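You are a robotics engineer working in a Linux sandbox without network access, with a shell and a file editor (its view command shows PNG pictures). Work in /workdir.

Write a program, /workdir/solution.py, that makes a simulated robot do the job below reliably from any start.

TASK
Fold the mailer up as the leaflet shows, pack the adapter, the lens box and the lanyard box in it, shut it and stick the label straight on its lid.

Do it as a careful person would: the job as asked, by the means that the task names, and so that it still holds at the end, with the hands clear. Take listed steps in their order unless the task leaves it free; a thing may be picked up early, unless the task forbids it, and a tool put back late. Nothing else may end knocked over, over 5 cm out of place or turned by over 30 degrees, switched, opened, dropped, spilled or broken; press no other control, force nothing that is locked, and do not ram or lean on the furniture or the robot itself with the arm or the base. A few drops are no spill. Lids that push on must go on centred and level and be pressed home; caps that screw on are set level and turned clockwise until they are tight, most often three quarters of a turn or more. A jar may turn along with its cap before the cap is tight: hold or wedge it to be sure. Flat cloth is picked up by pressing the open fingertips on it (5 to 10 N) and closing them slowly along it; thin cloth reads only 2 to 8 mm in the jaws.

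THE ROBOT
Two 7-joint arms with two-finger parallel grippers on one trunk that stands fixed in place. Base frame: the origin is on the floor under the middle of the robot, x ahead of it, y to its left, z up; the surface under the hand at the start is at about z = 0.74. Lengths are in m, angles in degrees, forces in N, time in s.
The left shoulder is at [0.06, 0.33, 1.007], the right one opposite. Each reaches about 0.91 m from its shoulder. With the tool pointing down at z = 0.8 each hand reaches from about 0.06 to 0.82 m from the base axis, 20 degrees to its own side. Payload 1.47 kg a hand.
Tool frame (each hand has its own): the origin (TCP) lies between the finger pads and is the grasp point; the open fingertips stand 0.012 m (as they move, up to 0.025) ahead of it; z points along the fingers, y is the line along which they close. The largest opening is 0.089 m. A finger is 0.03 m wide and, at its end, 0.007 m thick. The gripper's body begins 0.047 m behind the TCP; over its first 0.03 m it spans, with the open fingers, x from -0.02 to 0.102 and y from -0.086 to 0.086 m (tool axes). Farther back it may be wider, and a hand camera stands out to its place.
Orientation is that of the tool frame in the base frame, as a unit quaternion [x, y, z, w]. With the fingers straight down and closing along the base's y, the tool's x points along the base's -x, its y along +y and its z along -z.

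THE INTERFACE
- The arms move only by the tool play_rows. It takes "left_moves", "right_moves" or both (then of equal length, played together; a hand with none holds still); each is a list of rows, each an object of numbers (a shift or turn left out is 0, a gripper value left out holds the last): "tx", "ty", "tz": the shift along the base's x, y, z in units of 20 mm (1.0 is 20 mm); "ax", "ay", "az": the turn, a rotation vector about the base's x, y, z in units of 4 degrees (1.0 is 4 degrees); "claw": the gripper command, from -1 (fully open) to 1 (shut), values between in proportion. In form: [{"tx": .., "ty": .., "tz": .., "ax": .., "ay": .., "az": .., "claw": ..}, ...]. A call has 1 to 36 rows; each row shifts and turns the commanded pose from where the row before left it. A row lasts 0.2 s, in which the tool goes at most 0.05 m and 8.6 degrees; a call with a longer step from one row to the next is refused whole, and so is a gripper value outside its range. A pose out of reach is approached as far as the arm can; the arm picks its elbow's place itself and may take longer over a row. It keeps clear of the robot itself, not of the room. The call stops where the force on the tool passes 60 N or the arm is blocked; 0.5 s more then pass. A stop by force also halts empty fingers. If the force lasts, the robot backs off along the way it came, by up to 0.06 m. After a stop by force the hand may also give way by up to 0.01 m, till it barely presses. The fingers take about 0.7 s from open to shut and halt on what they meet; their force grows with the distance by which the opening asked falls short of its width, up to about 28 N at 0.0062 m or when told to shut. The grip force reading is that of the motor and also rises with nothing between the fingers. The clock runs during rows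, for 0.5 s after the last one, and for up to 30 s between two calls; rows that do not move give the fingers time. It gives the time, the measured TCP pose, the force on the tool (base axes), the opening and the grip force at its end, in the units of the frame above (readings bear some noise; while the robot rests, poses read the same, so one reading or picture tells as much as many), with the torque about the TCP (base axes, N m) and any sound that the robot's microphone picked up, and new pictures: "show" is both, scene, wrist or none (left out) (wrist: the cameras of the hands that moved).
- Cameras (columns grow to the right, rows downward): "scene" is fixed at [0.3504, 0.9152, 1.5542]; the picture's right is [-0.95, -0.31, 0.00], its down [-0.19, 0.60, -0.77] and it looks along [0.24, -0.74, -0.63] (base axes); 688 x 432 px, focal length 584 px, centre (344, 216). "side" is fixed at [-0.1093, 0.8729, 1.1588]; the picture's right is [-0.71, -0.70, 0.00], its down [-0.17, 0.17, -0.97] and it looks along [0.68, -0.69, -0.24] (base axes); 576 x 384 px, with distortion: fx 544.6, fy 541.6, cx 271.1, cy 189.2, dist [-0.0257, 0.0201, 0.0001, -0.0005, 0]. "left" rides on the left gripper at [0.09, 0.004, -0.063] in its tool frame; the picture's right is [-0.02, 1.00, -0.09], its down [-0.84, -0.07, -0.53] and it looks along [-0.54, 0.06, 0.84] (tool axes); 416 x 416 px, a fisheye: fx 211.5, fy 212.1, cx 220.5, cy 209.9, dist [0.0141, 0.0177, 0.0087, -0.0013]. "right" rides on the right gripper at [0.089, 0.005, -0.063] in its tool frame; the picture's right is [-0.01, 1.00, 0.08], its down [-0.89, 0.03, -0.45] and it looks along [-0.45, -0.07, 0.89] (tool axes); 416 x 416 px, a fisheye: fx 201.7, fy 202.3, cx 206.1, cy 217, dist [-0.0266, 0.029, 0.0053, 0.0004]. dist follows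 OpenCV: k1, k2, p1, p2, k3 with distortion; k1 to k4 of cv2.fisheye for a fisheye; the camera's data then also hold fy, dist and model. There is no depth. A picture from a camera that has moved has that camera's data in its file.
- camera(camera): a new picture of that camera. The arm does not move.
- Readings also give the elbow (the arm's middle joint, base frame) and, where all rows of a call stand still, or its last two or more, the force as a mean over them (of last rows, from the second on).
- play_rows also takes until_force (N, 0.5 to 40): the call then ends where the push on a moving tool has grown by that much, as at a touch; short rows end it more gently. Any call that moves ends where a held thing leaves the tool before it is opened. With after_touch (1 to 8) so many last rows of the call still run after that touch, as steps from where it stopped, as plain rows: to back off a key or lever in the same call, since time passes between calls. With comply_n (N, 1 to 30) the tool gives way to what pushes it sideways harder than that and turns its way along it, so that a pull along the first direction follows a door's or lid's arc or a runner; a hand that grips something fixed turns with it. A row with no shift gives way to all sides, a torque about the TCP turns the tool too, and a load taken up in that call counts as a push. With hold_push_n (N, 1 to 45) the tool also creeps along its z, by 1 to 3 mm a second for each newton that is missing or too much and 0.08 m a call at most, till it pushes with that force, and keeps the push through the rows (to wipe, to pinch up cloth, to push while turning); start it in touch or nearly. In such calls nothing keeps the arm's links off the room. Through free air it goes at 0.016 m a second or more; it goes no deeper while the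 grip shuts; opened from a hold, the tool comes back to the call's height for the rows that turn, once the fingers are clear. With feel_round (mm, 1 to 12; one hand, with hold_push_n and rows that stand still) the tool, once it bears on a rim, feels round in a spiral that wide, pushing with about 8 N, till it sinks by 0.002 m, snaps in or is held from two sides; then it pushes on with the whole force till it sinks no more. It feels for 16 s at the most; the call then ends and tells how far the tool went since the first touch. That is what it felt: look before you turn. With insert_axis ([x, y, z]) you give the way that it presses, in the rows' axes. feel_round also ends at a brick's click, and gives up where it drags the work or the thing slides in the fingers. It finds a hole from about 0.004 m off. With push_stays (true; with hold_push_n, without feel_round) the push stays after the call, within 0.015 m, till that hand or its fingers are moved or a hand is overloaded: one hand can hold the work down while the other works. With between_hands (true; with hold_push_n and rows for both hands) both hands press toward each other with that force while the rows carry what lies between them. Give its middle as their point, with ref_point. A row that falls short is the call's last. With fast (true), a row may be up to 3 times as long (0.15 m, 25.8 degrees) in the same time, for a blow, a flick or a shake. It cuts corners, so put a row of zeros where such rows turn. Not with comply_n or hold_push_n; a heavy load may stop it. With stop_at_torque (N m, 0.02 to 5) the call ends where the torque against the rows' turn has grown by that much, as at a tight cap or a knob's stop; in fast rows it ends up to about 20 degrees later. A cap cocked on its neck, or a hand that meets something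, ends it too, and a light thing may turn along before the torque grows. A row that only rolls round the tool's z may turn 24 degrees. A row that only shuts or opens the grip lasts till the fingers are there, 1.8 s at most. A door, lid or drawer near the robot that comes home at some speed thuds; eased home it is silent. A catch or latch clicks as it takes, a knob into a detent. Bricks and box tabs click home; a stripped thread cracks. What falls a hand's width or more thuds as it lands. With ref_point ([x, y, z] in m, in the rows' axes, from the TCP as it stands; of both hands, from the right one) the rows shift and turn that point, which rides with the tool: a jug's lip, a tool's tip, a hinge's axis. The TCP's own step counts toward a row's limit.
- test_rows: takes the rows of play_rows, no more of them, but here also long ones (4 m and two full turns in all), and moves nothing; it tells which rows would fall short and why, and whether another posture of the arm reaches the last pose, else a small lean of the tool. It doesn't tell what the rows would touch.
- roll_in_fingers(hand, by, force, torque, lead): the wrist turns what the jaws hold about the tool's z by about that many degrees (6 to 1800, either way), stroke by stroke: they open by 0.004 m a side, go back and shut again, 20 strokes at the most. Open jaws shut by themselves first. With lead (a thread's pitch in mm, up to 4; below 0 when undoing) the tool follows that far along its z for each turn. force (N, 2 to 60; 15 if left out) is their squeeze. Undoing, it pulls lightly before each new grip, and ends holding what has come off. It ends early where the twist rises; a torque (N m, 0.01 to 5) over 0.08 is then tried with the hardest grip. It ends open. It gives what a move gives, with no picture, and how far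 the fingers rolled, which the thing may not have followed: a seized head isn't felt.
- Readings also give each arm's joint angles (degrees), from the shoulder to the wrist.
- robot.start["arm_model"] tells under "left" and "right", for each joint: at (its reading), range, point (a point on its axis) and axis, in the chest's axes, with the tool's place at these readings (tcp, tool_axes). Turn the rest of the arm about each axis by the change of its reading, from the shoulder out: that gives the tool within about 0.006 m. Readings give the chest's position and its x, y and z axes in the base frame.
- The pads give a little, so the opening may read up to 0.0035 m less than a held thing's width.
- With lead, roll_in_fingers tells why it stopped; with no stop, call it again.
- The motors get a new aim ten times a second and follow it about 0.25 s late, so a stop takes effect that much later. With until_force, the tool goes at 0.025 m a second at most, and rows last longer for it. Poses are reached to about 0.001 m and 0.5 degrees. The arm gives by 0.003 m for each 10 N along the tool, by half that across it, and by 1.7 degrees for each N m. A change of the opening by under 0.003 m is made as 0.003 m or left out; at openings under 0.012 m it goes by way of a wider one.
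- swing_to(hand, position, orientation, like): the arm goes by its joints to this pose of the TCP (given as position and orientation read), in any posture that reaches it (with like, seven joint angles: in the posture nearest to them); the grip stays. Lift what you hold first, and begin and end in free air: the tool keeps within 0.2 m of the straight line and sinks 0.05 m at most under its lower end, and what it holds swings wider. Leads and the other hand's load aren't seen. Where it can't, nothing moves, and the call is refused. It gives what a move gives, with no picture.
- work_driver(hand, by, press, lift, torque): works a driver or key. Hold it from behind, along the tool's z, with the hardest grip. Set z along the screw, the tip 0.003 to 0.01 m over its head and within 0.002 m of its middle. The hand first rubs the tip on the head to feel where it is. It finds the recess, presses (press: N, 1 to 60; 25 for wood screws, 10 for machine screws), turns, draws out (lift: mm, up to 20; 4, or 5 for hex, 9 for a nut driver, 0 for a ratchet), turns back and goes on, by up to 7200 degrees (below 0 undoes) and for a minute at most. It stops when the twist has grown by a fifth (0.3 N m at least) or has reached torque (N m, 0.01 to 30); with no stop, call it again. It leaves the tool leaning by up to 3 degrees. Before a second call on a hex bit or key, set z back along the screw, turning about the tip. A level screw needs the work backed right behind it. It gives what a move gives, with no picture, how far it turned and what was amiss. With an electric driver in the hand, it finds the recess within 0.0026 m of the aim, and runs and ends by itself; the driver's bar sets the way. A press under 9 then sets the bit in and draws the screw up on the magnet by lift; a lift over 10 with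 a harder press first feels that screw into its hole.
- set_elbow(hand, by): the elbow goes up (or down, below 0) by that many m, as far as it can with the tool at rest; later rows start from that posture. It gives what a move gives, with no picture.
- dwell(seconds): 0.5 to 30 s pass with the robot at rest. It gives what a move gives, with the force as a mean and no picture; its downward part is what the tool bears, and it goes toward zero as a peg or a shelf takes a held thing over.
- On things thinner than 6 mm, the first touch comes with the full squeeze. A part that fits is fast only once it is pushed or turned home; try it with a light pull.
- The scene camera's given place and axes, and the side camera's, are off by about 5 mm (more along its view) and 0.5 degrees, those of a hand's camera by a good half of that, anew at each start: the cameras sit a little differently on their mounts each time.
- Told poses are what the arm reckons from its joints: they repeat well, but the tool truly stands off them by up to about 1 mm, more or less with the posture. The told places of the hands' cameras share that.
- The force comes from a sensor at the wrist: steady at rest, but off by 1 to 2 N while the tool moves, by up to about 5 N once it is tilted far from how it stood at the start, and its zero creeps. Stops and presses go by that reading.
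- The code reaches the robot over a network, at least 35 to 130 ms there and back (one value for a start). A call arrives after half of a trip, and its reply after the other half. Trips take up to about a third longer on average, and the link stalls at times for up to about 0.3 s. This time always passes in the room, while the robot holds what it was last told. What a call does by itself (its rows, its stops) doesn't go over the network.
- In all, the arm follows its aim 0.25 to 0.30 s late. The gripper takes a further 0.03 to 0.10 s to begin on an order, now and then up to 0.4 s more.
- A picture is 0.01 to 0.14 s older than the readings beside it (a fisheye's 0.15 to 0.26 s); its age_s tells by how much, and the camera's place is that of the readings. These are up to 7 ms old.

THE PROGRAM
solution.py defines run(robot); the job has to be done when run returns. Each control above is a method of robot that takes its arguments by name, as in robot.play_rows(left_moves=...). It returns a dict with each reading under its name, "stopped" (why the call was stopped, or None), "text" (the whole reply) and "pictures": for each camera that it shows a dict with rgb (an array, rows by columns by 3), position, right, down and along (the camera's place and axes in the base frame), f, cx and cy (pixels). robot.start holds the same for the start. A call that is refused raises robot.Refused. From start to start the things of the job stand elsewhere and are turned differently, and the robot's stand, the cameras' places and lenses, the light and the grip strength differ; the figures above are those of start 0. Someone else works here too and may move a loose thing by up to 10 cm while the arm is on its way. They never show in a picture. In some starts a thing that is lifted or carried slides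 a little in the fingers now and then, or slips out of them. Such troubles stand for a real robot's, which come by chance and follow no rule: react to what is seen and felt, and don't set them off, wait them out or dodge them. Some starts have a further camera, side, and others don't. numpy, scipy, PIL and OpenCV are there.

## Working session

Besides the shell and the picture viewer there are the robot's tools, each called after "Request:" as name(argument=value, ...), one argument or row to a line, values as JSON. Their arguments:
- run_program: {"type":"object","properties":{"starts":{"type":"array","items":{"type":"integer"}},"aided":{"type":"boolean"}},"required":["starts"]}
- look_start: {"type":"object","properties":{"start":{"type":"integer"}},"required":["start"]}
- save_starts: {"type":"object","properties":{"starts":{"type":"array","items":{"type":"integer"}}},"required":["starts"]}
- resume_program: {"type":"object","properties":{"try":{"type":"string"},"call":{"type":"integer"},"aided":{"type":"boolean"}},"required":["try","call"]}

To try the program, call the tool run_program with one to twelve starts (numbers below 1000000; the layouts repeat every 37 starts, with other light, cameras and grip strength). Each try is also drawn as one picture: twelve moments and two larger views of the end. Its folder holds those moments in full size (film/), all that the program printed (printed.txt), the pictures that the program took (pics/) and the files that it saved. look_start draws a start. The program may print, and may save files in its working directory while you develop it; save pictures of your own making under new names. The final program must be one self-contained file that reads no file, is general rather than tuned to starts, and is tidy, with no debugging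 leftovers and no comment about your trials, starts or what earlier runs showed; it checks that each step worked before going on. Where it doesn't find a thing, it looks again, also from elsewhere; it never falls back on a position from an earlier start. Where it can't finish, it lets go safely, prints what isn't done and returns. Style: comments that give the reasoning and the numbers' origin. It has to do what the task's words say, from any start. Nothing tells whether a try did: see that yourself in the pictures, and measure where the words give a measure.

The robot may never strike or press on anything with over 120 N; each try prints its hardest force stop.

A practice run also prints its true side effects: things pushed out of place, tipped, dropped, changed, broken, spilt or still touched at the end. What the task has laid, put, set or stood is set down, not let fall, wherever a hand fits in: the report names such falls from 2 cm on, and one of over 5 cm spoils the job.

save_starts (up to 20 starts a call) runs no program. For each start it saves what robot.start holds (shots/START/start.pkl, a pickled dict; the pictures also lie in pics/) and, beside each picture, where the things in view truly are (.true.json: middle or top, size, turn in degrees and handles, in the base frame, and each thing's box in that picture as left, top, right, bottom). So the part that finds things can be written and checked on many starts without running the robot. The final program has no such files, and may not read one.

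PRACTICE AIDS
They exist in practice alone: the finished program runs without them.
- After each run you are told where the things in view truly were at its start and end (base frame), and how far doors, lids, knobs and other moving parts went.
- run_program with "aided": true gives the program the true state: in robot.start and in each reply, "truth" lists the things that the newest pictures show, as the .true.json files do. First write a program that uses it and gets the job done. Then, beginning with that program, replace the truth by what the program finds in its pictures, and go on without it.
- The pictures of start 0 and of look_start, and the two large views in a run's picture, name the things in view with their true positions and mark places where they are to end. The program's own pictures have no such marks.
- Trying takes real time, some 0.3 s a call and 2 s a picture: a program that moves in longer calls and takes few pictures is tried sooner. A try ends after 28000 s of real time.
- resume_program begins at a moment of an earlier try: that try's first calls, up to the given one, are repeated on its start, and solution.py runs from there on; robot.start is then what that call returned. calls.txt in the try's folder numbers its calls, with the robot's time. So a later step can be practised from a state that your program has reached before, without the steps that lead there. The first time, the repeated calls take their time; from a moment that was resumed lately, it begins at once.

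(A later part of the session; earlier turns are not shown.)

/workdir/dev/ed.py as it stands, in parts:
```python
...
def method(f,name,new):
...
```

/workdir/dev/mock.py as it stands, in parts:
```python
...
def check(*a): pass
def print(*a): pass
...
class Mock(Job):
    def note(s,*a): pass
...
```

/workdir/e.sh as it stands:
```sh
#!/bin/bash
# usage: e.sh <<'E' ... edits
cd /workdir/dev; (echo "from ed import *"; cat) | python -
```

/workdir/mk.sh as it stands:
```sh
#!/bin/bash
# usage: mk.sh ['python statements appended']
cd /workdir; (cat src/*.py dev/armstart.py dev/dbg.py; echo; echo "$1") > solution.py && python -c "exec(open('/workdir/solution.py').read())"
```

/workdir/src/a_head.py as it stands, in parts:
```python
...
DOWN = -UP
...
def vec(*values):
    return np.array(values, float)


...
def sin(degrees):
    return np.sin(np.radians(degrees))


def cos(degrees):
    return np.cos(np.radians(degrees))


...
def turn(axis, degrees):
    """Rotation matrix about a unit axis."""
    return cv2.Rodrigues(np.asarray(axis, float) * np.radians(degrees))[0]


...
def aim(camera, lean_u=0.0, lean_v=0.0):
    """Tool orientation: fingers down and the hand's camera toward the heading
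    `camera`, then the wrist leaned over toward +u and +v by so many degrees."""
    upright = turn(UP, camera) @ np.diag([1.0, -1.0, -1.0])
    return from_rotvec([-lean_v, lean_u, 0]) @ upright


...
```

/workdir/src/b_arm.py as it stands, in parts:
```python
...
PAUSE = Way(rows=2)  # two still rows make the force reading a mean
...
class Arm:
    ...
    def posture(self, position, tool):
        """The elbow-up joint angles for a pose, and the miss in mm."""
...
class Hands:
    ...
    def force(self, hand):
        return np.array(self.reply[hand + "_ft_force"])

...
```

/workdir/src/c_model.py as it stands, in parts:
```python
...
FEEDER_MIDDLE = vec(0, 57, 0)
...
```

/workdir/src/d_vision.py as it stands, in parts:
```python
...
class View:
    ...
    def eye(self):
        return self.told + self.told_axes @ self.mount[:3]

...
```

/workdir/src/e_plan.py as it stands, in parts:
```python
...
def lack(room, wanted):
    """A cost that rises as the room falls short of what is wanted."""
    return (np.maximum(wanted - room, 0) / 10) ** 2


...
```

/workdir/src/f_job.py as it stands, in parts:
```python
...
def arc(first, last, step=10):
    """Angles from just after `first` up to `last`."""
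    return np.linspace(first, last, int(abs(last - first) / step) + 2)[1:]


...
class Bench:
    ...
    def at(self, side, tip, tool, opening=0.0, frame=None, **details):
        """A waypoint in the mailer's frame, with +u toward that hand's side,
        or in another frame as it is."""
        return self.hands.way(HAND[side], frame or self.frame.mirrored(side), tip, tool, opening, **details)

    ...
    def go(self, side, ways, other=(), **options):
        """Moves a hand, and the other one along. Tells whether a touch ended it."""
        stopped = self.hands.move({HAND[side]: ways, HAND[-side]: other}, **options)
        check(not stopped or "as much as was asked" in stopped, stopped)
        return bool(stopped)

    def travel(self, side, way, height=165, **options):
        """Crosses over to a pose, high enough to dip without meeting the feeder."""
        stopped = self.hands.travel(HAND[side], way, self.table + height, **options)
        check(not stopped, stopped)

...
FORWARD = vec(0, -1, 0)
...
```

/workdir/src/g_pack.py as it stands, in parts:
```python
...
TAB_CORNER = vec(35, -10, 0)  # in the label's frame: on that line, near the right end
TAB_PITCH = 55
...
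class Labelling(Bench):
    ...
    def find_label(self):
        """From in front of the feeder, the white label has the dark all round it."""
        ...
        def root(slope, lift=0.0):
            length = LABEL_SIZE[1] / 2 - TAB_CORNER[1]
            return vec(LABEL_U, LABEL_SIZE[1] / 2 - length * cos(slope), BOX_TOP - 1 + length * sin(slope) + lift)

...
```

```bash
cd /workdir && ./e.sh <<'E'
sub('g','''TAB_PITCH = 55
DROOP = 5  # by which the hanging label is steeper than the jaws
''','''TAB = 20.0
LAYING_PITCH = 40  # steeper, the wrist would be straight; flatter, the hand would meet the lid
HANGING = LAYING_PITCH + 5  # the label droops a little
''','''        hanging = TAB_PITCH + DROOP
''','','turn((-1, 0, 0), hanging)','turn((-1, 0, 0), HANGING)','jaws(hanging, 30)','jaws(HANGING, 30)','jaws(hanging, 12, rows=3)','jaws(HANGING, 12, rows=3)',
'root(hanging, 12)','root(HANGING, 12)','arc(hanging + 8, 0, 8)','arc(HANGING + 14, 0, 8)',
'''            return self.at_tab(self.frame, root(slope, lift) + turned @ (TAB_CORNER * (1, 0, 0) - off), turned, **details)
''','''            corner = root(slope, lift) + turned @ (TAB_CORNER * (1, 0, 0) - off)
            return self.at_tab(self.frame, corner, LAYING_PITCH, turned, **details)
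''','BOX_TOP - 1 + length','BOX_TOP + length')
method('g','at_tab','''
    def at_tab(self, frame, root, pitch, turned=np.eye(3), back=0.0, opening=0.0, **details):
        """The lower pad under the raised tab, 4 mm short of its root."""
        tool = turned @ aim(180, 0, pitch - 90)
        return self.at(1, root - (4 + back) * tool[:, 2], tool, opening, frame, pad=FORWARD, **details)
''')
method('g','peel_label','''
    def peel_label(self):
        """The lower finger raises the tab half way from below before the jaws
        shut, since a push on its edge would buckle it. Pulled by its middle,
        the label clings harder than the feeder weighs; by a corner it peels off."""
        def unease(pitch):
            """The wrist should not be straight, nor a joint near its stop."""
            joints, miss = self.hands.arms["right"].posture(*self.at_tab(label, TAB_CORNER, pitch)[:2])
            return 10 * miss + lack(abs(joints[5]), 30) + lack(180 - np.abs(joints), 25).sum() - pitch / 100

        def jaws(v=0.0, z=0.0, roll=0.0, **details):
            return self.at_tab(label, TAB_CORNER + (0, v, z), pitch, turn((0, -1, 0), roll), **details)

        label = self.find_label()
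        pitch = min(range(25, 66, 10), key=unease)
        print("pitch", pitch)
        v, z = -TAB * sin(pitch / 2) * vec(sin(pitch), cos(pitch))
        below = z - (TAB * (sin(pitch) - sin(pitch / 2)) + 4) / cos(pitch)  # the pad passes 4 mm from the edge
        wide = (4 - below) / cos(pitch)  # the upper finger stays above the label
        self.travel(1, jaws(v, below, back=70, opening=wide), 150)
        self.go(1, [jaws(v, below, opening=wide, rows=6), PAUSE]); self.note('under', 1)
        idle = self.hands.force("right")
        self.go(1, [jaws(v, z, opening=wide, rows=4), jaws(-1, opening=wide / 2, rows=4), jaws(rows=5), PAUSE]); self.note('pinched', 1)
        for lift in (3, 6, 9, 12):
            self.go(1, [jaws(0, lift, lift / 3, rows=3), PAUSE])
            check(np.linalg.norm(self.hands.force("right") - idle) < 12, "the label does not peel off")
        self.carried[1] = jaws(FEEDER_MIDDLE[1], 3); self.note('lifted', 1)
        self.go(1, [jaws(15, 35), jaws(15, 75)], stride=12)
''')
E
cd dev; python mock.py 15 16 2>&1 | cut -c1-200 | awk 'NF>5'; cd ..; ./mk.sh ''
```

```text
14 [585, -120, -97] 108 lay_label:289 Lmiss 7; lay_label:292 Lmiss 7; press_label:297 Lmiss 8; press_label:298 Lmiss 24
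17 [510, 30, -82] 86 peel_label:227 RJ7 173; peel_label:227 RJ3 106; peel_label:227 RJ4 171; peel_label:228 RJ3 111; peel_label:230 RJ3 111; peel_label:232 RJ3 110; peel_label:235 RJ3 107; lay_label:2
26 [465, 0, -97] 84 peel_label:227 RJ3 89; peel_label:228 RJ3 125; peel_label:230 RJ3 124; peel_label:232 RJ3 122; peel_label:235 RJ3 117; lay_label:277 RJ3 86
29 [510, -15, -82] 84 lay_label:277 RJ3 81
```

```bash
cd /workdir && ./e.sh <<'E'
sub('g','aim(180, 25, 20), corner=DOWN','aim(180, 25, 8), corner=DOWN')
E
./mk.sh ''
```

```text
(no output)
```

Request:
run_program(
  starts=[7,11,14,15,17,22,24,25,31,35],
  aided=true,
)

```text
start 7: the program ran to its end; ended at 695 s after 388 calls; force stops 0; side effects: wo lens broken; wo lanyard broken; picture: runs/080_start7/film.png
truly, at the start (base frame, m): mailer middle [0.57, -0.02, 0.736], turned 135.0 degrees; adapter middle [0.515, 0.421, 0.753], turned -135.0 degrees; mailer inside top [0.567, -0.023, 0.737], turned 135.0 degrees; lens box middle [0.52, 0.325, 0.75], turned 32.0 degrees; lanyard box middle [0.548, 0.249, 0.748], turned -102.0 degrees; label middle [0.555, -0.272, 0.81], turned -109.0 degrees; picking tray middle [0.53, 0.348, 0.74], turned 179.0 degrees; mailer back wall middle [0.516, -0.074, 0.736], turned to -0.0 degrees (shut 90.0, open 0.0); mailer lid middle [0.464, -0.125, 0.736], turned to -0.0 degrees (shut 90.0, open 0.0); mailer right lid wing middle [0.392, -0.052, 0.736], turned to 0.0 degrees (shut 90.0, open 0.0); mailer right back ear middle [0.44, 0.006, 0.736], turned to 0.0 degrees (shut 90.0, open 0.0); mailer tuck flap middle [0.414, -0.175, 0.736], turned to -0.0 degrees (shut 90.0, open 0.0); mailer right outer wall middle [0.484, 0.067, 0.736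], turned to -0.0 degrees (shut 90.0, open 0.0); mailer right inner wall middle [0.439, 0.112, 0.736], turned to -0.0 degrees (shut 90.0, open 0.0); mailer right wall top middle [0.461, 0.09, 0.736], turned to -0.0 degrees (shut 90.0, open 0.0); mailer right front ear middle [0.546, 0.11, 0.736], turned to -0.0 degrees (shut 90.0, open 0.0)
truly, at the end (base frame, m): mailer middle [0.548, -0.009, 0.736], turned -115.0 degrees; adapter middle [0.558, -0.007, 0.752], turned 65.0 degrees; mailer inside top [0.552, -0.011, 0.737], turned -115.0 degrees; lens box middle [0.529, -0.063, 0.749], turned -113.0 degrees; lanyard box middle [0.574, 0.037, 0.747], turned 65.0 degrees; label middle [0.555, -0.272, 0.81], turned -109.0 degrees; mailer tuck flap middle [0.594, -0.031, 0.909], turned to -1.1 degrees (shut 90.0, open 0.0); mailer lid middle [0.592, -0.03, 0.839], turned to -1.4 degrees (shut 90.0, open 0.0); mailer front wall middle [0.506, 0.011, 0.765], turned to 89.4 degrees (shut 90.0, open 0.0); mailer left wall top middle [0.586, 0.072, 0.794], turned to 94.4 degrees (shut 90.0, open 0.0); mailer left lid wing middle [0.635, 0.063, 0.839], turned to 0.9 degrees (shut 90.0, open 0.0); mailer right wall top middle [0.51, -0.091, 0.794], turned to 94.3 degrees (shut 90.0, open 0.0); mailer back wall middle [0.59, -0.029, 0.765], turned to 89.6 degrees (shut 90.0, open 0.0); mailer right lid wing middle [0.548, -0.123, 0.839], turned to -0.0 degrees (shut 90.0, open 0.0); mailer left inner wall middle [0.585, 0.069, 0.765], turned to 84.9 degrees (shut 90.0, open 0.0); mailer left front ear middle [0.562, 0.084, 0.764], turned to 89.4 degrees (shut 90.0, open 0.0)
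truly, parts that move: mailer back wall turns from 90 (shut) to 0 (open) degrees: -0 at the start, -0 to 148.7 on the way, 89.6 at the end; mailer lid turns from 90 (shut) to 0 (open) degrees: -0 at the start, -2.5 to 10.1 on the way, -1.4 at the end; mailer right lid wing turns from 90 (shut) to 0 (open) degrees: 0 at the start, -0.1 to 1.4 on the way, -0 at the end; mailer right back ear turns from 90 (shut) to 0 (open) degrees: 0 at the start, -26.8 to 152.6 on the way, 89.4 at the end; mailer tuck flap turns from 90 (shut) to 0 (open) degrees: -0 at the start, -3 to 2 on the way, -1.1 at the end; mailer right outer wall turns from 90 (shut) to 0 (open) degrees: -0 at the start, -0 to 90.4 on the way, 89.5 at the end; mailer right inner wall turns from 90 (shut) to 0 (open) degrees: -0 at the start, -0.9 to 100.2 on the way, 85 at the end; mailer right wall top turns from 90 (shut) to 0 (open) degrees: -0 at the start, -0.6 to 99.1 on the way, 94.3 at the end

start 11: the program ran to its end; ended at 740 s after 399 calls; force stops 0; side effects: wo box flap is still touched; picture: runs/080_start11/film.png
truly, at the start (base frame, m): mailer middle [0.573, 0.144, 0.735], turned -49.0 degrees; adapter middle [0.517, 0.613, 0.75], turned -41.0 degrees; mailer inside top [0.576, 0.146, 0.736], turned -49.0 degrees; lens box middle [0.495, 0.54, 0.748], turned 20.0 degrees; lanyard box middle [0.485, 0.409, 0.746], turned -59.0 degrees; label middle [0.674, -0.142, 0.809], turned -67.0 degrees; picking tray middle [0.508, 0.517, 0.738], turned 162.0 degrees; mailer front wall middle [0.516, 0.095, 0.735], turned to 0.0 degrees (shut 90.0, open 0.0); mailer right front ear middle [0.589, 0.012, 0.735], turned to -0.0 degrees (shut 90.0, open 0.0); mailer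 left inner wall middle [0.452, 0.285, 0.735], turned to -0.0 degrees (shut 90.0, open 0.0); mailer left front ear middle [0.446, 0.179, 0.735], turned to -0.0 degrees (shut 90.0, open 0.0); mailer left wall top middle [0.473, 0.261, 0.735], turned to -0.0 degrees (shut 90.0, open 0.0); mailer left back ear middle [0.558, 0.275, 0.735], turned to 0.0 degrees (shut 90.0, open 0.0); mailer right outer wall middle [0.653, 0.051, 0.735], turned to -0.0 degrees (shut 90.0, open 0.0); mailer left lid wing middle [0.619, 0.319, 0.735], turned to 0.0 degrees (shut 90.0, open 0.0); mailer left outer wall middle [0.494, 0.236, 0.735], turned to -0.0 degrees (shut 90.0, open 0.0)
truly, at the end (base frame, m): mailer middle [0.59, 0.164, 0.735], turned -95.0 degrees; adapter middle [0.595, 0.165, 0.75], turned 85.0 degrees; mailer inside top [0.594, 0.164, 0.736], turned -95.0 degrees; lens box middle [0.591, 0.108, 0.747], turned 85.0 degrees; lanyard box middle [0.599, 0.214, 0.745], turned 85.0 degrees; label middle [0.674, -0.142, 0.809], turned -67.0 degrees; mailer tuck flap middle [0.641, 0.159, 0.908], turned to 0.1 degrees (shut 90.0, open 0.0); mailer lid middle [0.638, 0.16, 0.838], turned to -1.6 degrees (shut 90.0, open 0.0); mailer left lid wing middle [0.648, 0.262, 0.837], turned to -0.0 degrees (shut 90.0, open 0.0); mailer right lid wing middle [0.629, 0.057, 0.837], turned to -0.9 degrees (shut 90.0, open 0.0); mailer back wall middle [0.636, 0.16, 0.764], turned to 89.5 degrees (shut 90.0, open 0.0); mailer left wall top middle [0.598, 0.254, 0.793], turned to 94.4 degrees (shut 90.0, open 0.0); mailer right wall top middle [0.581, 0.074, 0.793], turned to 94.0 degrees (shut 90.0, open 0.0); mailer front wall middle [0.543, 0.168, 0.764], turned to 89.4 degrees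 (shut 90.0, open 0.0); mailer left inner wall middle [0.598, 0.25, 0.764], turned to 84.9 degrees (shut 90.0, open 0.0); mailer left back ear middle [0.625, 0.251, 0.762], turned to 89.4 degrees (shut 90.0, open 0.0)
truly, parts that move: mailer front wall turns from 90 (shut) to 0 (open) degrees: 0 at the start, 0 to 153.8 on the way, 89.4 at the end; mailer right front ear turns from 90 (shut) to 0 (open) degrees: -0 at the start, -54.7 to 151.5 on the way, 89.4 at the end; mailer left inner wall turns from 90 (shut) to 0 (open) degrees: -0 at the start, -1.7 to 98.2 on the way, 84.9 at the end; mailer left front ear turns from 90 (shut) to 0 (open) degrees: -0 at the start, -54.7 to 150.6 on the way, 89.4 at the end; mailer left wall top turns from 90 (shut) to 0 (open) degrees: -0 at the start, -0.6 to 99 on the way, 94.4 at the end; mailer left back ear turns from 90 (shut) to 0 (open) degrees: 0 at the start, -22.4 to 139.7 on the way, 89.4 at the end; mailer right outer wall turns from 90 (shut) to 0 (open) degrees: -0 at the start, -0 to 90.4 on the way, 89.5 at the end; mailer left lid wing turns from 90 (shut) to 0 (open) degrees: 0 at the start, 0 to 0.9 on the way, -0 at the end

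start 14: the program ran to its end; ended at 985 s after 541 calls; force stops 0; side effects: wo lens broken; picture: runs/080_start14/film.png
truly, at the start (base frame, m): mailer middle [0.706, -0.222, 0.742], turned 121.0 degrees; adapter middle [0.815, 0.02, 0.758], turned -32.0 degrees; mailer inside top [0.703, -0.224, 0.744], turned 121.0 degrees; lens box middle [0.72, 0.102, 0.755], turned 145.0 degrees; lanyard box middle [0.685, 0.149, 0.755], turned 147.0 degrees; label middle [0.589, -0.518, 0.816], turned -73.0 degrees; mailer tuck flap middle [0.519, -0.337, 0.742], turned to -0.0 degrees (shut 90.0, open 0.0); mailer lid middle [0.579, -0.3, 0.742], turned to -0.0 degrees (shut 90.0, open 0.0); label feeder middle [0.639, -0.502, 0.778], turned -73.0 degrees; mailer left lid wing middle [0.633, -0.388, 0.742], turned to 0.0 degrees (shut 90.0, open 0.0); mailer right lid wing middle [0.525, -0.212, 0.742], turned to 0.0 degrees (shut 90.0, open 0.0); mailer back wall middle [0.642, -0.262, 0.742], turned to -0.0 degrees (shut 90.0, open 0.0); mailer left back ear middle [0.701, -0.355, 0.742], turned to 0.0 degrees (shut 90.0, open 0.0); mailer right back ear middle [0.586, -0.167, 0.742], turned to 0.0 degrees (shut 90.0, open 0.0); mailer left outer wall middle [0.77, -0.327, 0.742], turned to -0.0 degrees (shut 90.0, open 0.0); mailer right outer wall middle [0.642, -0.118, 0.742], turned to -0.0 degrees (shut 90.0, open 0.0)
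truly, at the end (base frame, m): mailer middle [0.557, -0.125, 0.742], turned -101.0 degrees; adapter middle [0.566, -0.128, 0.757], turned -100.0 degrees; mailer inside top [0.561, -0.126, 0.744], turned -101.0 degrees; lens box middle [0.559, -0.184, 0.754], turned 82.0 degrees; lanyard box middle [0.575, -0.069, 0.753], turned -102.0 degrees; label middle [0.589, -0.518, 0.816], turned -73.0 degrees; label feeder middle [0.639, -0.502, 0.778], turned -73.0 degrees; mailer left lid wing middle [0.572, -0.045, 0.818], turned to 92.9 degrees (shut 90.0, open 0.0); mailer left wall top middle [0.574, -0.036, 0.8], turned to 94.2 degrees (shut 90.0, open 0.0); mailer right lid wing middle [0.543, -0.204, 0.818], turned to 93.4 degrees (shut 90.0, open 0.0); mailer left outer wall middle [0.574, -0.033, 0.771], turned to 89.5 degrees (shut 90.0, open 0.0); mailer right wall top middle [0.541, -0.213, 0.8], turned to 94.7 degrees (shut 90.0, open 0.0); mailer left inner wall middle [0.573, -0.04, 0.771], turned to 85.1 degrees (shut 90.0, open 0.0); mailer left front ear middle [0.548, -0.031, 0.77], turned to 89.4 degrees (shut 90.0, open 0.0); mailer left back ear middle [0.6, -0.041, 0.769], turned to 89.4 degrees (shut 90.0, open 0.0); picking tray middle [0.741, 0.103, 0.746], turned 47.0 degrees
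truly, parts that move: mailer tuck flap turns from 90 (shut) to 0 (open) degrees: -0 at the start, -2.4 to 121.5 on the way, 68.3 at the end; mailer lid turns from 90 (shut) to 0 (open) degrees: -0 at the start, -2.3 to 73.3 on the way, 42.8 at the end; mailer left lid wing turns from 90 (shut) to 0 (open) degrees: 0 at the start, 0 to 164.6 on the way, 92.9 at the end; mailer right lid wing turns from 90 (shut) to 0 (open) degrees: 0 at the start, -5.1 to 164.2 on the way, 93.4 at the end; mailer back wall turns from 90 (shut) to 0 (open) degrees: -0 at the start, -0.1 to 147.5 on the way, 90.5 at the end; mailer left back ear turns from 90 (shut) to 0 (open) degrees: 0 at the start, -7.4 to 140.3 on the way, 89.4 at the end; mailer right back ear turns from 90 (shut) to 0 (open) degrees: 0 at the start, -22.6 to 157.7 on the way, 89.4 at the end; mailer left outer wall turns from 90 (shut) to 0 (open) degrees: -0 at the start, -0 to 90.4 on the way, 89.5 at the end

start 15: the program ran to its end; ended at 875 s after 455 calls; force stops 0; side effects: wo lens broken; wo lanyard broken; picture: runs/080_start15/film.png
truly, at the start (base frame, m): mailer middle [0.569, 0.14, 0.747], turned -38.0 degrees; adapter middle [0.453, 0.477, 0.763], turned 177.0 degrees; mailer inside top [0.571, 0.143, 0.749], turned -38.0 degrees; lens box middle [0.537, 0.472, 0.761], turned -167.0 degrees; lanyard box middle [0.609, 0.506, 0.759], turned 33.0 degrees; label middle [0.549, -0.177, 0.821], turned -56.0 degrees; mailer right front ear middle [0.611, 0.014, 0.747], turned to -0.0 degrees (shut 90.0, open 0.0); mailer front wall middle [0.523, 0.08, 0.747], turned to 0.0 degrees (shut 90.0, open 0.0); label feeder middle [0.592, -0.147, 0.783], turned -56.0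 degrees; picking tray middle [0.54, 0.501, 0.751], turned -84.0 degrees; mailer right outer wall middle [0.666, 0.065, 0.747], turned to -0.0 degrees (shut 90.0, open 0.0); mailer right wall top middle [0.691, 0.045, 0.747], turned to -0.0 degrees (shut 90.0, open 0.0); mailer right inner wall middle [0.716, 0.026, 0.747], turned to -0.0 degrees (shut 90.0, open 0.0); mailer left front ear middle [0.437, 0.149, 0.747], turned to -0.0 degrees (shut 90.0, open 0.0); mailer right back ear middle [0.701, 0.131, 0.747], turned to 0.0 degrees (shut 90.0, open 0.0); mailer back wall middle [0.615, 0.2, 0.747], turned to -0.0 degrees (shut 90.0, open 0.0)
truly, at the end (base frame, m): mailer middle [0.491, 0.211, 0.747], turned -82.0 degrees; adapter middle [0.493, 0.212, 0.762], turned -82.0 degrees; mailer inside top [0.495, 0.211, 0.749], turned -82.0 degrees; lens box middle [0.507, 0.156, 0.76], turned -81.0 degrees; lanyard box middle [0.485, 0.26, 0.758], turned -84.0 degrees; label middle [0.494, 0.195, 0.805], turned -83.0 degrees; mailer left wall top middle [0.479, 0.3, 0.805], turned to 94.4 degrees (shut 90.0, open 0.0); mailer left back ear middle [0.505, 0.303, 0.774], turned to 89.4 degrees (shut 90.0, open 0.0); mailer left lid wing middle [0.482, 0.291, 0.782], turned to 92.0 degrees (shut 90.0, open 0.0); mailer left inner wall middle [0.48, 0.296, 0.777], turned to 84.8 degrees (shut 90.0, open 0.0); mailer left outer wall middle [0.479, 0.303, 0.777], turned to 89.5 degrees (shut 90.0, open 0.0); mailer lid middle [0.492, 0.211, 0.803], turned to 91.5 degrees (shut 90.0, open 0.0); mailer back wall middle [0.537, 0.217, 0.777], turned to 91.3 degrees (shut 90.0, open 0.0); mailer left front ear middle [0.453, 0.296, 0.775], turned to 89.4 degrees (shut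 90.0, open 0.0); mailer tuck flap middle [0.448, 0.205, 0.776], turned to 88.1 degrees (shut 90.0, open 0.0); mailer front wall middle [0.445, 0.204, 0.776], turned to 89.1 degrees (shut 90.0, open 0.0)
truly, parts that move: mailer right front ear turns from 90 (shut) to 0 (open) degrees: -0 at the start, -43.8 to 150.3 on the way, 89.4 at the end; mailer front wall turns from 90 (shut) to 0 (open) degrees: 0 at the start, 0 to 150.9 on the way, 89.1 at the end; mailer right outer wall turns from 90 (shut) to 0 (open) degrees: -0 at the start, -0 to 90.4 on the way, 89.5 at the end; mailer right wall top turns from 90 (shut) to 0 (open) degrees: -0 at the start, -0.2 to 99.2 on the way, 94.2 at the end; mailer right inner wall turns from 90 (shut) to 0 (open) degrees: -0 at the start, -0 to 106.5 on the way, 85 at the end; mailer left front ear turns from 90 (shut) to 0 (open) degrees: -0 at the start, -43.8 to 154.3 on the way, 89.4 at the end; mailer right back ear turns from 90 (shut) to 0 (open) degrees: 0 at the start, -13.3 to 151.2 on the way, 89.4 at the end; mailer back wall turns from 90 (shut) to 0 (open) degrees: -0 at the start, -0 to 143.1 on the way, 91.3 at the end

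start 17: the program ran to its end; ended at 890 s after 458 calls; force stops 0; side effects: none; picture: runs/080_start17/film.png
truly, at the start (base frame, m): mailer middle [0.565, 0.008, 0.746], turned -100.0 degrees; adapter middle [0.46, 0.334, 0.761], turned -127.0 degrees; mailer inside top [0.569, 0.007, 0.748], turned -100.0 degrees; lens box middle [0.536, 0.35, 0.76], turned 94.0 degrees; lanyard box middle [0.66, 0.336, 0.758], turned 9.0 degrees; label middle [0.573, -0.377, 0.82], turned -88.0 degrees; mailer left front ear middle [0.512, 0.129, 0.746], turned to -0.0 degrees (shut 90.0, open 0.0); picking tray middle [0.55, 0.329, 0.75], turned -83.0 degrees; mailer right front ear middle [0.473, -0.088, 0.746], turned to -0.0 degrees (shut 90.0, open 0.0); mailer left inner wall middle [0.598, 0.191, 0.746], turned to -0.0 degrees (shut 90.0, open 0.0); mailer front wall middle [0.491, 0.021, 0.746], turned to 0.0 degrees (shut 90.0, open 0.0); mailer left wall top middle [0.592, 0.16, 0.746], turned to -0.0 degrees (shut 90.0, open 0.0); mailer right outer wall middle [0.544, -0.113, 0.746], turned to -0.0 degrees (shut 90.0, open 0.0); mailer right wall top middle [0.538, -0.145, 0.746], turned to -0.0 degrees (shut 90.0, open 0.0); mailer left outer wall middle [0.587, 0.128, 0.746], turned to -0.0 degrees (shut 90.0, open 0.0); mailer right inner wall middle [0.533, -0.176, 0.746], turned to -0.0 degrees (shut 90.0, open 0.0)
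truly, at the end (base frame, m): mailer middle [0.515, 0.014, 0.746], turned -92.0 degrees; adapter middle [0.517, 0.014, 0.761], turned 88.0 degrees; mailer inside top [0.519, 0.014, 0.748], turned -92.0 degrees; lens box middle [0.518, -0.039, 0.759], turned -92.0 degrees; lanyard box middle [0.518, 0.067, 0.757], turned -93.0 degrees; label middle [0.512, -0.003, 0.804], turned -92.0 degrees; mailer left wall top middle [0.519, 0.104, 0.804], turned to 94.0 degrees (shut 90.0, open 0.0); mailer left back ear middle [0.544, 0.103, 0.773], turned to 89.4 degrees (shut 90.0, open 0.0); mailer left lid wing middle [0.52, 0.095, 0.781], turned to 92.8 degrees (shut 90.0, open 0.0); mailer left inner wall middle [0.518, 0.1, 0.776], turned to 85.3 degrees (shut 90.0, open 0.0); mailer left outer wall middle [0.519, 0.107, 0.776], turned to 89.5 degrees (shut 90.0, open 0.0); mailer lid middle [0.515, 0.014, 0.802], turned to 91.5 degrees (shut 90.0, open 0.0); mailer back wall middle [0.561, 0.012, 0.776], turned to 91.3 degrees (shut 90.0, open 0.0); mailer left front ear middle [0.492, 0.105, 0.774], turned to 89.4 degrees (shut 90.0, open 0.0); mailer tuck flap middle [0.471, 0.015, 0.774], turned to 88.0 degrees (shut 90.0, open 0.0); mailer front wall middle [0.468, 0.016, 0.775], turned to 89.1 degrees (shut 90.0, open 0.0)
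truly, parts that move: mailer left front ear turns from 90 (shut) to 0 (open) degrees: -0 at the start, -41.4 to 150.8 on the way, 89.4 at the end; mailer right front ear turns from 90 (shut) to 0 (open) degrees: -0 at the start, -41.4 to 157.6 on the way, 89.4 at the end; mailer left inner wall turns from 90 (shut) to 0 (open) degrees: -0 at the start, -2.2 to 100.2 on the way, 85.3 at the end; mailer front wall turns from 90 (shut) to 0 (open) degrees: 0 at the start, 0 to 150.3 on the way, 89.1 at the end; mailer left wall top turns from 90 (shut) to 0 (open) degrees: -0 at the start, -0.7 to 98 on the way, 94 at the end; mailer right outer wall turns from 90 (shut) to 0 (open) degrees: -0 at the start, -0 to 90.4 on the way, 89.5 at the end; mailer right wall top turns from 90 (shut) to 0 (open) degrees: -0 at the start, -0.4 to 99.5 on the way, 93.7 at the end; mailer left outer wall turns from 90 (shut) to 0 (open) degrees: -0 at the start, -0 to 90.4 on the way, 89.5 at the end

start 22: the program ran to its end; ended at 1284 s after 717 calls; force stops 0; side effects: none; picture: runs/080_start22/film.png
truly, at the start (base frame, m): mailer middle [0.606, -0.177, 0.735], turned -57.0 degrees; adapter middle [0.707, 0.088, 0.751], turned -122.0 degrees; mailer inside top [0.61, -0.175, 0.736], turned -57.0 degrees; lens box middle [0.774, 0.119, 0.748], turned -48.0 degrees; lanyard box middle [0.855, 0.114, 0.746], turned 7.0 degrees; label middle [0.545, -0.553, 0.809], turned -118.0 degrees; mailer front wall middle [0.543, -0.218, 0.735], turned to 0.0 degrees (shut 90.0, open 0.0); mailer right front ear middle [0.604, -0.309, 0.735], turned to -0.0 degrees (shut 90.0, open 0.0); mailer left front ear middle [0.484, -0.125, 0.735], turned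 to -0.0 degrees (shut 90.0, open 0.0); mailer left inner wall middle [0.505, -0.021, 0.735], turned to -0.0 degrees (shut 90.0, open 0.0); mailer left wall top middle [0.522, -0.047, 0.735], turned to -0.0 degrees (shut 90.0, open 0.0); mailer right outer wall middle [0.673, -0.28, 0.735], turned to -0.0 degrees (shut 90.0, open 0.0); mailer left outer wall middle [0.539, -0.074, 0.735], turned to -0.0 degrees (shut 90.0, open 0.0); mailer right wall top middle [0.691, -0.307, 0.735], turned to -0.0 degrees (shut 90.0, open 0.0); mailer right inner wall middle [0.708, -0.333, 0.735], turned to -0.0 degrees (shut 90.0, open 0.0); mailer left back ear middle [0.608, -0.044, 0.735], turned to 0.0 degrees (shut 90.0, open 0.0)
truly, at the end (base frame, m): mailer middle [0.543, -0.11, 0.735], turned -93.0 degrees; adapter middle [0.546, -0.105, 0.751], turned -93.0 degrees; mailer inside top [0.547, -0.111, 0.736], turned -93.0 degrees; lens box middle [0.545, -0.165, 0.747], turned 87.0 degrees; lanyard box middle [0.548, -0.057, 0.746], turned -95.0 degrees; label middle [0.542, -0.124, 0.792], turned -93.0 degrees; mailer left wall top middle [0.548, -0.02, 0.793], turned to 93.4 degrees (shut 90.0, open 0.0); mailer left back ear middle [0.573, -0.022, 0.762], turned to 89.4 degrees (shut 90.0, open 0.0); mailer left lid wing middle [0.549, -0.03, 0.77], turned to 92.8 degrees (shut 90.0, open 0.0); mailer left inner wall middle [0.547, -0.024, 0.764], turned to 85.9 degrees (shut 90.0, open 0.0); mailer left outer wall middle [0.548, -0.017, 0.764], turned to 89.5 degrees (shut 90.0, open 0.0); mailer lid middle [0.543, -0.11, 0.791], turned to 91.5 degrees (shut 90.0, open 0.0); mailer left front ear middle [0.521, -0.019, 0.763], turned to 89.4 degrees (shut 90.0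, open 0.0); mailer back wall middle [0.588, -0.113, 0.764], turned to 91.3 degrees (shut 90.0, open 0.0); mailer tuck flap middle [0.499, -0.108, 0.763], turned to 88.0 degrees (shut 90.0, open 0.0); mailer front wall middle [0.496, -0.108, 0.764], turned to 89.1 degrees (shut 90.0, open 0.0)
truly, parts that move: mailer front wall turns from 90 (shut) to 0 (open) degrees: 0 at the start, 0 to 153.6 on the way, 89.1 at the end; mailer right front ear turns from 90 (shut) to 0 (open) degrees: -0 at the start, -54.1 to 149.3 on the way, 89.4 at the end; mailer left front ear turns from 90 (shut) to 0 (open) degrees: -0 at the start, -54.1 to 150.4 on the way, 89.4 at the end; mailer left inner wall turns from 90 (shut) to 0 (open) degrees: -0 at the start, -1.4 to 111.4 on the way, 85.9 at the end; mailer left wall top turns from 90 (shut) to 0 (open) degrees: -0 at the start, -0 to 98.3 on the way, 93.4 at the end; mailer right outer wall turns from 90 (shut) to 0 (open) degrees: -0 at the start, -2 to 90.4 on the way, 89.5 at the end; mailer left outer wall turns from 90 (shut) to 0 (open) degrees: -0 at the start, -0 to 90.5 on the way, 89.5 at the end; mailer right wall top turns from 90 (shut) to 0 (open) degrees: -0 at the start, -0.7 to 99.6 on the way, 93.8 at the end

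start 24: the program ran to its end; ended at 1034 s after 595 calls; force stops 0; side effects: none; picture: runs/080_start24/film.png
truly, at the start (base frame, m): mailer middle [0.531, -0.266, 0.747], turned -96.0 degrees; adapter middle [0.726, 0.182, 0.764], turned 27.0 degrees; mailer inside top [0.535, -0.266, 0.749], turned -96.0 degrees; lens box middle [0.65, 0.165, 0.761], turned 134.0 degrees; lanyard box middle [0.552, 0.132, 0.759], turned 21.0 degrees; label middle [0.562, -0.487, 0.821], turned -112.0 degrees; mailer right front ear middle [0.445, -0.367, 0.747], turned to -0.0 degrees (shut 90.0, open 0.0); mailer right outer wall middle [0.518, -0.387, 0.747], turned to -0.0 degrees (shut 90.0, open 0.0); mailer front wall middle [0.456, -0.257, 0.747], turned to 0.0 degrees (shut 90.0, open 0.0); mailer right wall top middle [0.514, -0.42, 0.747], turned to -0.0 degrees (shut 90.0, open 0.0); mailer right inner wall middle [0.511, -0.451, 0.747], turned to -0.0 degrees (shut 90.0, open 0.0); mailer right back ear middle [0.592, -0.383, 0.747], turned to 0.0 degrees (shut 90.0, open 0.0); mailer back wall middle [0.606, -0.274, 0.747], turned to -0.0 degrees (shut 90.0, open 0.0); mailer left inner wall middle [0.551, -0.08, 0.747], turned to -0.0 degrees (shut 90.0, open 0.0); label feeder middle [0.611, -0.507, 0.783], turned -112.0 degrees; mailer left front ear middle [0.469, -0.148, 0.747], turned to -0.0 degrees (shut 90.0, open 0.0)
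truly, at the end (base frame, m): mailer middle [0.514, -0.105, 0.747], turned -93.0 degrees; adapter middle [0.52, -0.1, 0.762], turned 87.0 degrees; mailer inside top [0.518, -0.105, 0.749], turned -93.0 degrees; lens box middle [0.52, -0.152, 0.76], turned -89.0 degrees; lanyard box middle [0.521, -0.048, 0.758], turned -93.0 degrees; label middle [0.562, -0.487, 0.821], turned -112.0 degrees; label feeder middle [0.611, -0.507, 0.783], turned -112.0 degrees; mailer left wall top middle [0.518, -0.015, 0.805], turned to 94.3 degrees (shut 90.0, open 0.0); picking tray middle [0.637, 0.152, 0.751], turned 98.0 degrees; mailer right wall top middle [0.509, -0.195, 0.805], turned to 94.7 degrees (shut 90.0, open 0.0); mailer left outer wall middle [0.518, -0.011, 0.777], turned to 89.5 degrees (shut 90.0, open 0.0); mailer left lid wing middle [0.519, -0.024, 0.782], turned to 91.8 degrees (shut 90.0, open 0.0); mailer left inner wall middle [0.518, -0.018, 0.777], turned to 85.0 degrees (shut 90.0, open 0.0); mailer left back ear middle [0.544, -0.016, 0.774], turned to 89.4 degrees (shut 90.0, open 0.0); mailer left front ear middle [0.491, -0.013, 0.775], turned to 89.4 degrees (shut 90.0, open 0.0); mailer right back ear middle [0.535, -0.196, 0.774], turned to 89.4 degrees (shut 90.0, open 0.0)
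truly, parts that move: mailer right front ear turns from 90 (shut) to 0 (open) degrees: -0 at the start, -51.7 to 154 on the way, 89.4 at the end; mailer right outer wall turns from 90 (shut) to 0 (open) degrees: -0 at the start, -1.9 to 90.4 on the way, 89.5 at the end; mailer front wall turns from 90 (shut) to 0 (open) degrees: 0 at the start, 0 to 153.1 on the way, 89.2 at the end; mailer right wall top turns from 90 (shut) to 0 (open) degrees: -0 at the start, -0.4 to 99.4 on the way, 94.7 at the end; mailer right inner wall turns from 90 (shut) to 0 (open) degrees: -0 at the start, -1.4 to 86.6 on the way, 84.6 at the end; mailer right back ear turns from 90 (shut) to 0 (open) degrees: 0 at the start, -26.5 to 156.8 on the way, 89.4 at the end; mailer back wall turns from 90 (shut) to 0 (open) degrees: -0 at the start, -0.1 to 148.6 on the way, 91.2 at the end; mailer left inner wall turns from 90 (shut) to 0 (open) degrees: -0 at the start, -0.7 to 101.4 on the way, 85 at the end

start 25: the program ran to its end; ended at 873 s after 485 calls; force stops 0; side effects: none; picture: runs/080_start25/film.png
truly, at the start (base frame, m): mailer middle [0.557, 0.057, 0.732], turned -96.0 degrees; adapter middle [0.444, 0.429, 0.749], turned -61.0 degrees; mailer inside top [0.561, 0.056, 0.733], turned -96.0 degrees; lens box middle [0.516, 0.383, 0.746], turned 64.0 degrees; lanyard box middle [0.614, 0.336, 0.743], turned 18.0 degrees; label middle [0.706, -0.307, 0.806], turned -41.0 degrees; mailer right front ear middle [0.472, -0.045, 0.732], turned to -0.0 degrees (shut 90.0, open 0.0); mailer right outer wall middle [0.544, -0.065, 0.732], turned to -0.0 degrees (shut 90.0, open 0.0); mailer right wall top middle [0.541, -0.097, 0.732], turned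 to -0.0 degrees (shut 90.0, open 0.0); picking tray middle [0.533, 0.384, 0.735], turned -108.0 degrees; mailer front wall middle [0.482, 0.065, 0.732], turned to 0.0 degrees (shut 90.0, open 0.0); mailer right inner wall middle [0.538, -0.129, 0.732], turned to -0.0 degrees (shut 90.0, open 0.0); mailer right back ear middle [0.619, -0.06, 0.732], turned to 0.0 degrees (shut 90.0, open 0.0); mailer back wall middle [0.632, 0.049, 0.732], turned to -0.0 degrees (shut 90.0, open 0.0); mailer left front ear middle [0.495, 0.174, 0.732], turned to -0.0 degrees (shut 90.0, open 0.0); mailer left inner wall middle [0.576, 0.242, 0.732], turned to -0.0 degrees (shut 90.0, open 0.0)
truly, at the end (base frame, m): mailer middle [0.526, 0.037, 0.732], turned -94.0 degrees; adapter middle [0.529, 0.036, 0.748], turned 87.0 degrees; mailer inside top [0.53, 0.037, 0.733], turned -94.0 degrees; lens box middle [0.527, -0.026, 0.745], turned -94.0 degrees; lanyard box middle [0.536, 0.087, 0.742], turned -95.0 degrees; label middle [0.706, -0.307, 0.806], turned -41.0 degrees; label feeder middle [0.741, -0.267, 0.768], turned -41.0 degrees; mailer left wall top middle [0.532, 0.127, 0.789], turned to 94.6 degrees (shut 90.0, open 0.0); picking tray middle [0.533, 0.384, 0.735], turned -109.0 degrees; mailer left lid wing middle [0.527, 0.118, 0.791], turned to 93.8 degrees (shut 90.0, open 0.0); mailer right wall top middle [0.52, -0.053, 0.789], turned to 94.1 degrees (shut 90.0, open 0.0); mailer left outer wall middle [0.532, 0.13, 0.761], turned to 89.5 degrees (shut 90.0, open 0.0); mailer left inner wall middle [0.532, 0.123, 0.761], turned to 84.7 degrees (shut 90.0, open 0.0); mailer left front ear middle [0.505, 0.129, 0.759], turned to 89.4 degrees (shut 90.0, open 0.0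); mailer left back ear middle [0.558, 0.125, 0.759], turned to 89.4 degrees (shut 90.0, open 0.0); mailer right lid wing middle [0.517, -0.044, 0.791], turned to 93.0 degrees (shut 90.0, open 0.0)
truly, parts that move: mailer right front ear turns from 90 (shut) to 0 (open) degrees: -0 at the start, -47.4 to 149.9 on the way, 89.4 at the end; mailer right outer wall turns from 90 (shut) to 0 (open) degrees: -0 at the start, -0 to 90.4 on the way, 89.5 at the end; mailer right wall top turns from 90 (shut) to 0 (open) degrees: -0 at the start, -0.5 to 99.5 on the way, 94.1 at the end; mailer front wall turns from 90 (shut) to 0 (open) degrees: 0 at the start, 0 to 151.9 on the way, 89.4 at the end; mailer right inner wall turns from 90 (shut) to 0 (open) degrees: -0 at the start, -0.8 to 98.8 on the way, 85.2 at the end; mailer right back ear turns from 90 (shut) to 0 (open) degrees: 0 at the start, -36.6 to 154.1 on the way, 89.4 at the end; mailer back wall turns from 90 (shut) to 0 (open) degrees: -0 at the start, -0 to 151 on the way, 91.2 at the end; mailer left front ear turns from 90 (shut) to 0 (open) degrees: -0 at the start, -47.4 to 149.9 on the way, 89.4 at the end

start 31: the program ran to its end; ended at 892 s after 462 calls; force stops 0; side effects: none; picture: runs/080_start31/film.png
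truly, at the start (base frame, m): mailer middle [0.469, 0.052, 0.746], turned -90.0 degrees; adapter middle [0.519, 0.421, 0.763], turned -13.0 degrees; mailer inside top [0.473, 0.052, 0.748], turned -90.0 degrees; lens box middle [0.423, 0.389, 0.76], turned 154.0 degrees; lanyard box middle [0.604, 0.48, 0.758], turned 66.0 degrees; label middle [0.527, -0.247, 0.82], turned -69.0 degrees; picking tray middle [0.536, 0.425, 0.75], turned -67.0 degrees; mailer left inner wall middle [0.469, 0.239, 0.746], turned to -0.0 degrees (shut 90.0, open 0.0); mailer right outer wall middle [0.469, -0.07, 0.746], turned to -0.0 degrees (shut 90.0, open 0.0); mailer right front ear middle [0.395, -0.058, 0.746], turned to -0.0 degrees (shut 90.0, open 0.0); mailer right wall top middle [0.469, -0.103, 0.746], turned to -0.0 degrees (shut 90.0, open 0.0); mailer right back ear middle [0.543, -0.058, 0.746], turned to 0.0 degrees (shut 90.0, open 0.0); mailer front wall middle [0.394, 0.052, 0.746], turned to 0.0 degrees (shut 90.0, open 0.0); mailer back wall middle [0.545, 0.052, 0.746], turned to -0.0 degrees (shut 90.0, open 0.0); mailer right inner wall middle [0.469, -0.134, 0.746], turned to -0.0 degrees (shut 90.0, open 0.0); mailer left wall top middle [0.469, 0.207, 0.746], turned to -0.0 degrees (shut 90.0, open 0.0)
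truly, at the end (base frame, m): mailer middle [0.485, 0.117, 0.746], turned -85.0 degrees; adapter middle [0.49, 0.117, 0.762], turned 95.0 degrees; mailer inside top [0.489, 0.117, 0.748], turned -85.0 degrees; lens box middle [0.501, 0.062, 0.759], turned -85.0 degrees; lanyard box middle [0.491, 0.167, 0.757], turned -90.0 degrees; label middle [0.485, 0.1, 0.804], turned -87.0 degrees; mailer left wall top middle [0.477, 0.206, 0.804], turned to 94.2 degrees (shut 90.0, open 0.0); mailer left back ear middle [0.503, 0.209, 0.773], turned to 89.4 degrees (shut 90.0, open 0.0); mailer left lid wing middle [0.479, 0.198, 0.781], turned to 91.8 degrees (shut 90.0, open 0.0); mailer left inner wall middle [0.477, 0.203, 0.776], turned to 85.0 degrees (shut 90.0, open 0.0); mailer left outer wall middle [0.477, 0.21, 0.776], turned to 89.5 degrees (shut 90.0, open 0.0); mailer lid middle [0.485, 0.117, 0.802], turned to 91.5 degrees (shut 90.0, open 0.0); mailer left front ear middle [0.45, 0.204, 0.774], turned to 89.4 degrees (shut 90.0, open 0.0); mailer back wall middle [0.531, 0.121, 0.776], turned to 91.3 degrees (shut 90.0, open 0.0); mailer tuck flap middle [0.441, 0.113, 0.774], turned to 88.1 degrees (shut 90.0, open 0.0); mailer front wall middle [0.438, 0.112, 0.775], turned to 89.1 degrees (shut 90.0, open 0.0)
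truly, parts that move: mailer left inner wall turns from 90 (shut) to 0 (open) degrees: -0 at the start, -2.4 to 96.4 on the way, 85 at the end; mailer right outer wall turns from 90 (shut) to 0 (open) degrees: -0 at the start, -0 to 90.4 on the way, 89.5 at the end; mailer right front ear turns from 90 (shut) to 0 (open) degrees: -0 at the start, -43 to 148.7 on the way, 89.4 at the end; mailer right wall top turns from 90 (shut) to 0 (open) degrees: -0 at the start, -0.2 to 99.3 on the way, 94.2 at the end; mailer right back ear turns from 90 (shut) to 0 (open) degrees: 0 at the start, -22.7 to 157.1 on the way, 89.4 at the end; mailer front wall turns from 90 (shut) to 0 (open) degrees: 0 at the start, 0 to 150.6 on the way, 89.1 at the end; mailer back wall turns from 90 (shut) to 0 (open) degrees: -0 at the start, -0 to 147.4 on the way, 91.3 at the end; mailer right inner wall turns from 90 (shut) to 0 (open) degrees: -0 at the start, -0 to 111.1 on the way, 85.1 at the end

start 35: the program ran to its end; ended at 850 s after 475 calls; force stops 0; side effects: none; picture: runs/080_start35/film.png
truly, at the start (base frame, m): mailer middle [0.489, -0.04, 0.739], turned -76.0 degrees; adapter middle [0.519, 0.426, 0.755], turned 21.0 degrees; mailer inside top [0.493, -0.039, 0.741], turned -76.0 degrees; lens box middle [0.563, 0.35, 0.753], turned 6.0 degrees; lanyard box middle [0.586, 0.26, 0.751], turned 24.0 degrees; label middle [0.481, -0.373, 0.813], turned -79.0 degrees; mailer right front ear middle [0.444, -0.165, 0.739], turned to -0.0 degrees (shut 90.0, open 0.0); mailer front wall middle [0.416, -0.058, 0.739], turned to 0.0 degrees (shut 90.0, open 0.0); mailer right outer wall middle [0.518, -0.159, 0.739], turned to -0.0 degrees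 (shut 90.0, open 0.0); mailer right wall top middle [0.526, -0.191, 0.739], turned to -0.0 degrees (shut 90.0, open 0.0); mailer right inner wall middle [0.534, -0.221, 0.739], turned to -0.0 degrees (shut 90.0, open 0.0); mailer right back ear middle [0.587, -0.129, 0.739], turned to 0.0 degrees (shut 90.0, open 0.0); mailer back wall middle [0.562, -0.022, 0.739], turned to -0.0 degrees (shut 90.0, open 0.0); mailer left front ear middle [0.39, 0.049, 0.739], turned to -0.0 degrees (shut 90.0, open 0.0); mailer left outer wall middle [0.459, 0.079, 0.739], turned to -0.0 degrees (shut 90.0, open 0.0); mailer right lid wing middle [0.658, -0.104, 0.739], turned to 0.0 degrees (shut 90.0, open 0.0)
truly, at the end (base frame, m): mailer middle [0.484, 0.017, 0.739], turned -91.0 degrees; adapter middle [0.497, 0.02, 0.754], turned -92.0 degrees; mailer inside top [0.488, 0.017, 0.741], turned -91.0 degrees; lens box middle [0.493, -0.042, 0.752], turned -90.0 degrees; lanyard box middle [0.498, 0.071, 0.75], turned -94.0 degrees; label middle [0.48, -0.369, 0.813], turned -81.0 degrees; label feeder middle [0.532, -0.361, 0.775], turned -81.0 degrees; mailer left lid wing middle [0.487, 0.098, 0.817], turned to 92.8 degrees (shut 90.0, open 0.0); mailer left wall top middle [0.487, 0.107, 0.797], turned to 94.2 degrees (shut 90.0, open 0.0); picking tray middle [0.548, 0.356, 0.743], turned -161.0 degrees; mailer right lid wing middle [0.483, -0.064, 0.817], turned to 92.5 degrees (shut 90.0, open 0.0); mailer left outer wall middle [0.487, 0.11, 0.769], turned to 89.5 degrees (shut 90.0, open 0.0); mailer right wall top middle [0.482, -0.074, 0.797], turned to 94.3 degrees (shut 90.0, open 0.0); mailer left back ear middle [0.513, 0.106, 0.767], turned to 89.4 degrees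 (shut 90.0, open 0.0); mailer left inner wall middle [0.487, 0.103, 0.769], turned to 85.1 degrees (shut 90.0, open 0.0); mailer left front ear middle [0.46, 0.107, 0.767], turned to 89.4 degrees (shut 90.0, open 0.0)
truly, parts that move: mailer right front ear turns from 90 (shut) to 0 (open) degrees: -0 at the start, -28.2 to 149.9 on the way, 89.4 at the end; mailer front wall turns from 90 (shut) to 0 (open) degrees: 0 at the start, 0 to 147.1 on the way, 89.4 at the end; mailer right outer wall turns from 90 (shut) to 0 (open) degrees: -0 at the start, -5.1 to 90.4 on the way, 89.5 at the end; mailer right wall top turns from 90 (shut) to 0 (open) degrees: -0 at the start, -0.9 to 99.3 on the way, 94.3 at the end; mailer right inner wall turns from 90 (shut) to 0 (open) degrees: -0 at the start, -1.6 to 100.2 on the way, 85 at the end; mailer right back ear turns from 90 (shut) to 0 (open) degrees: 0 at the start, -5.5 to 151.5 on the way, 89.4 at the end; mailer back wall turns from 90 (shut) to 0 (open) degrees: -0 at the start, -0 to 139.4 on the way, 90.5 at the end; mailer left front ear turns from 90 (shut) to 0 (open) degrees: -0 at the start, -28.2 to 148.4 on the way, 89.4 at the end
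```

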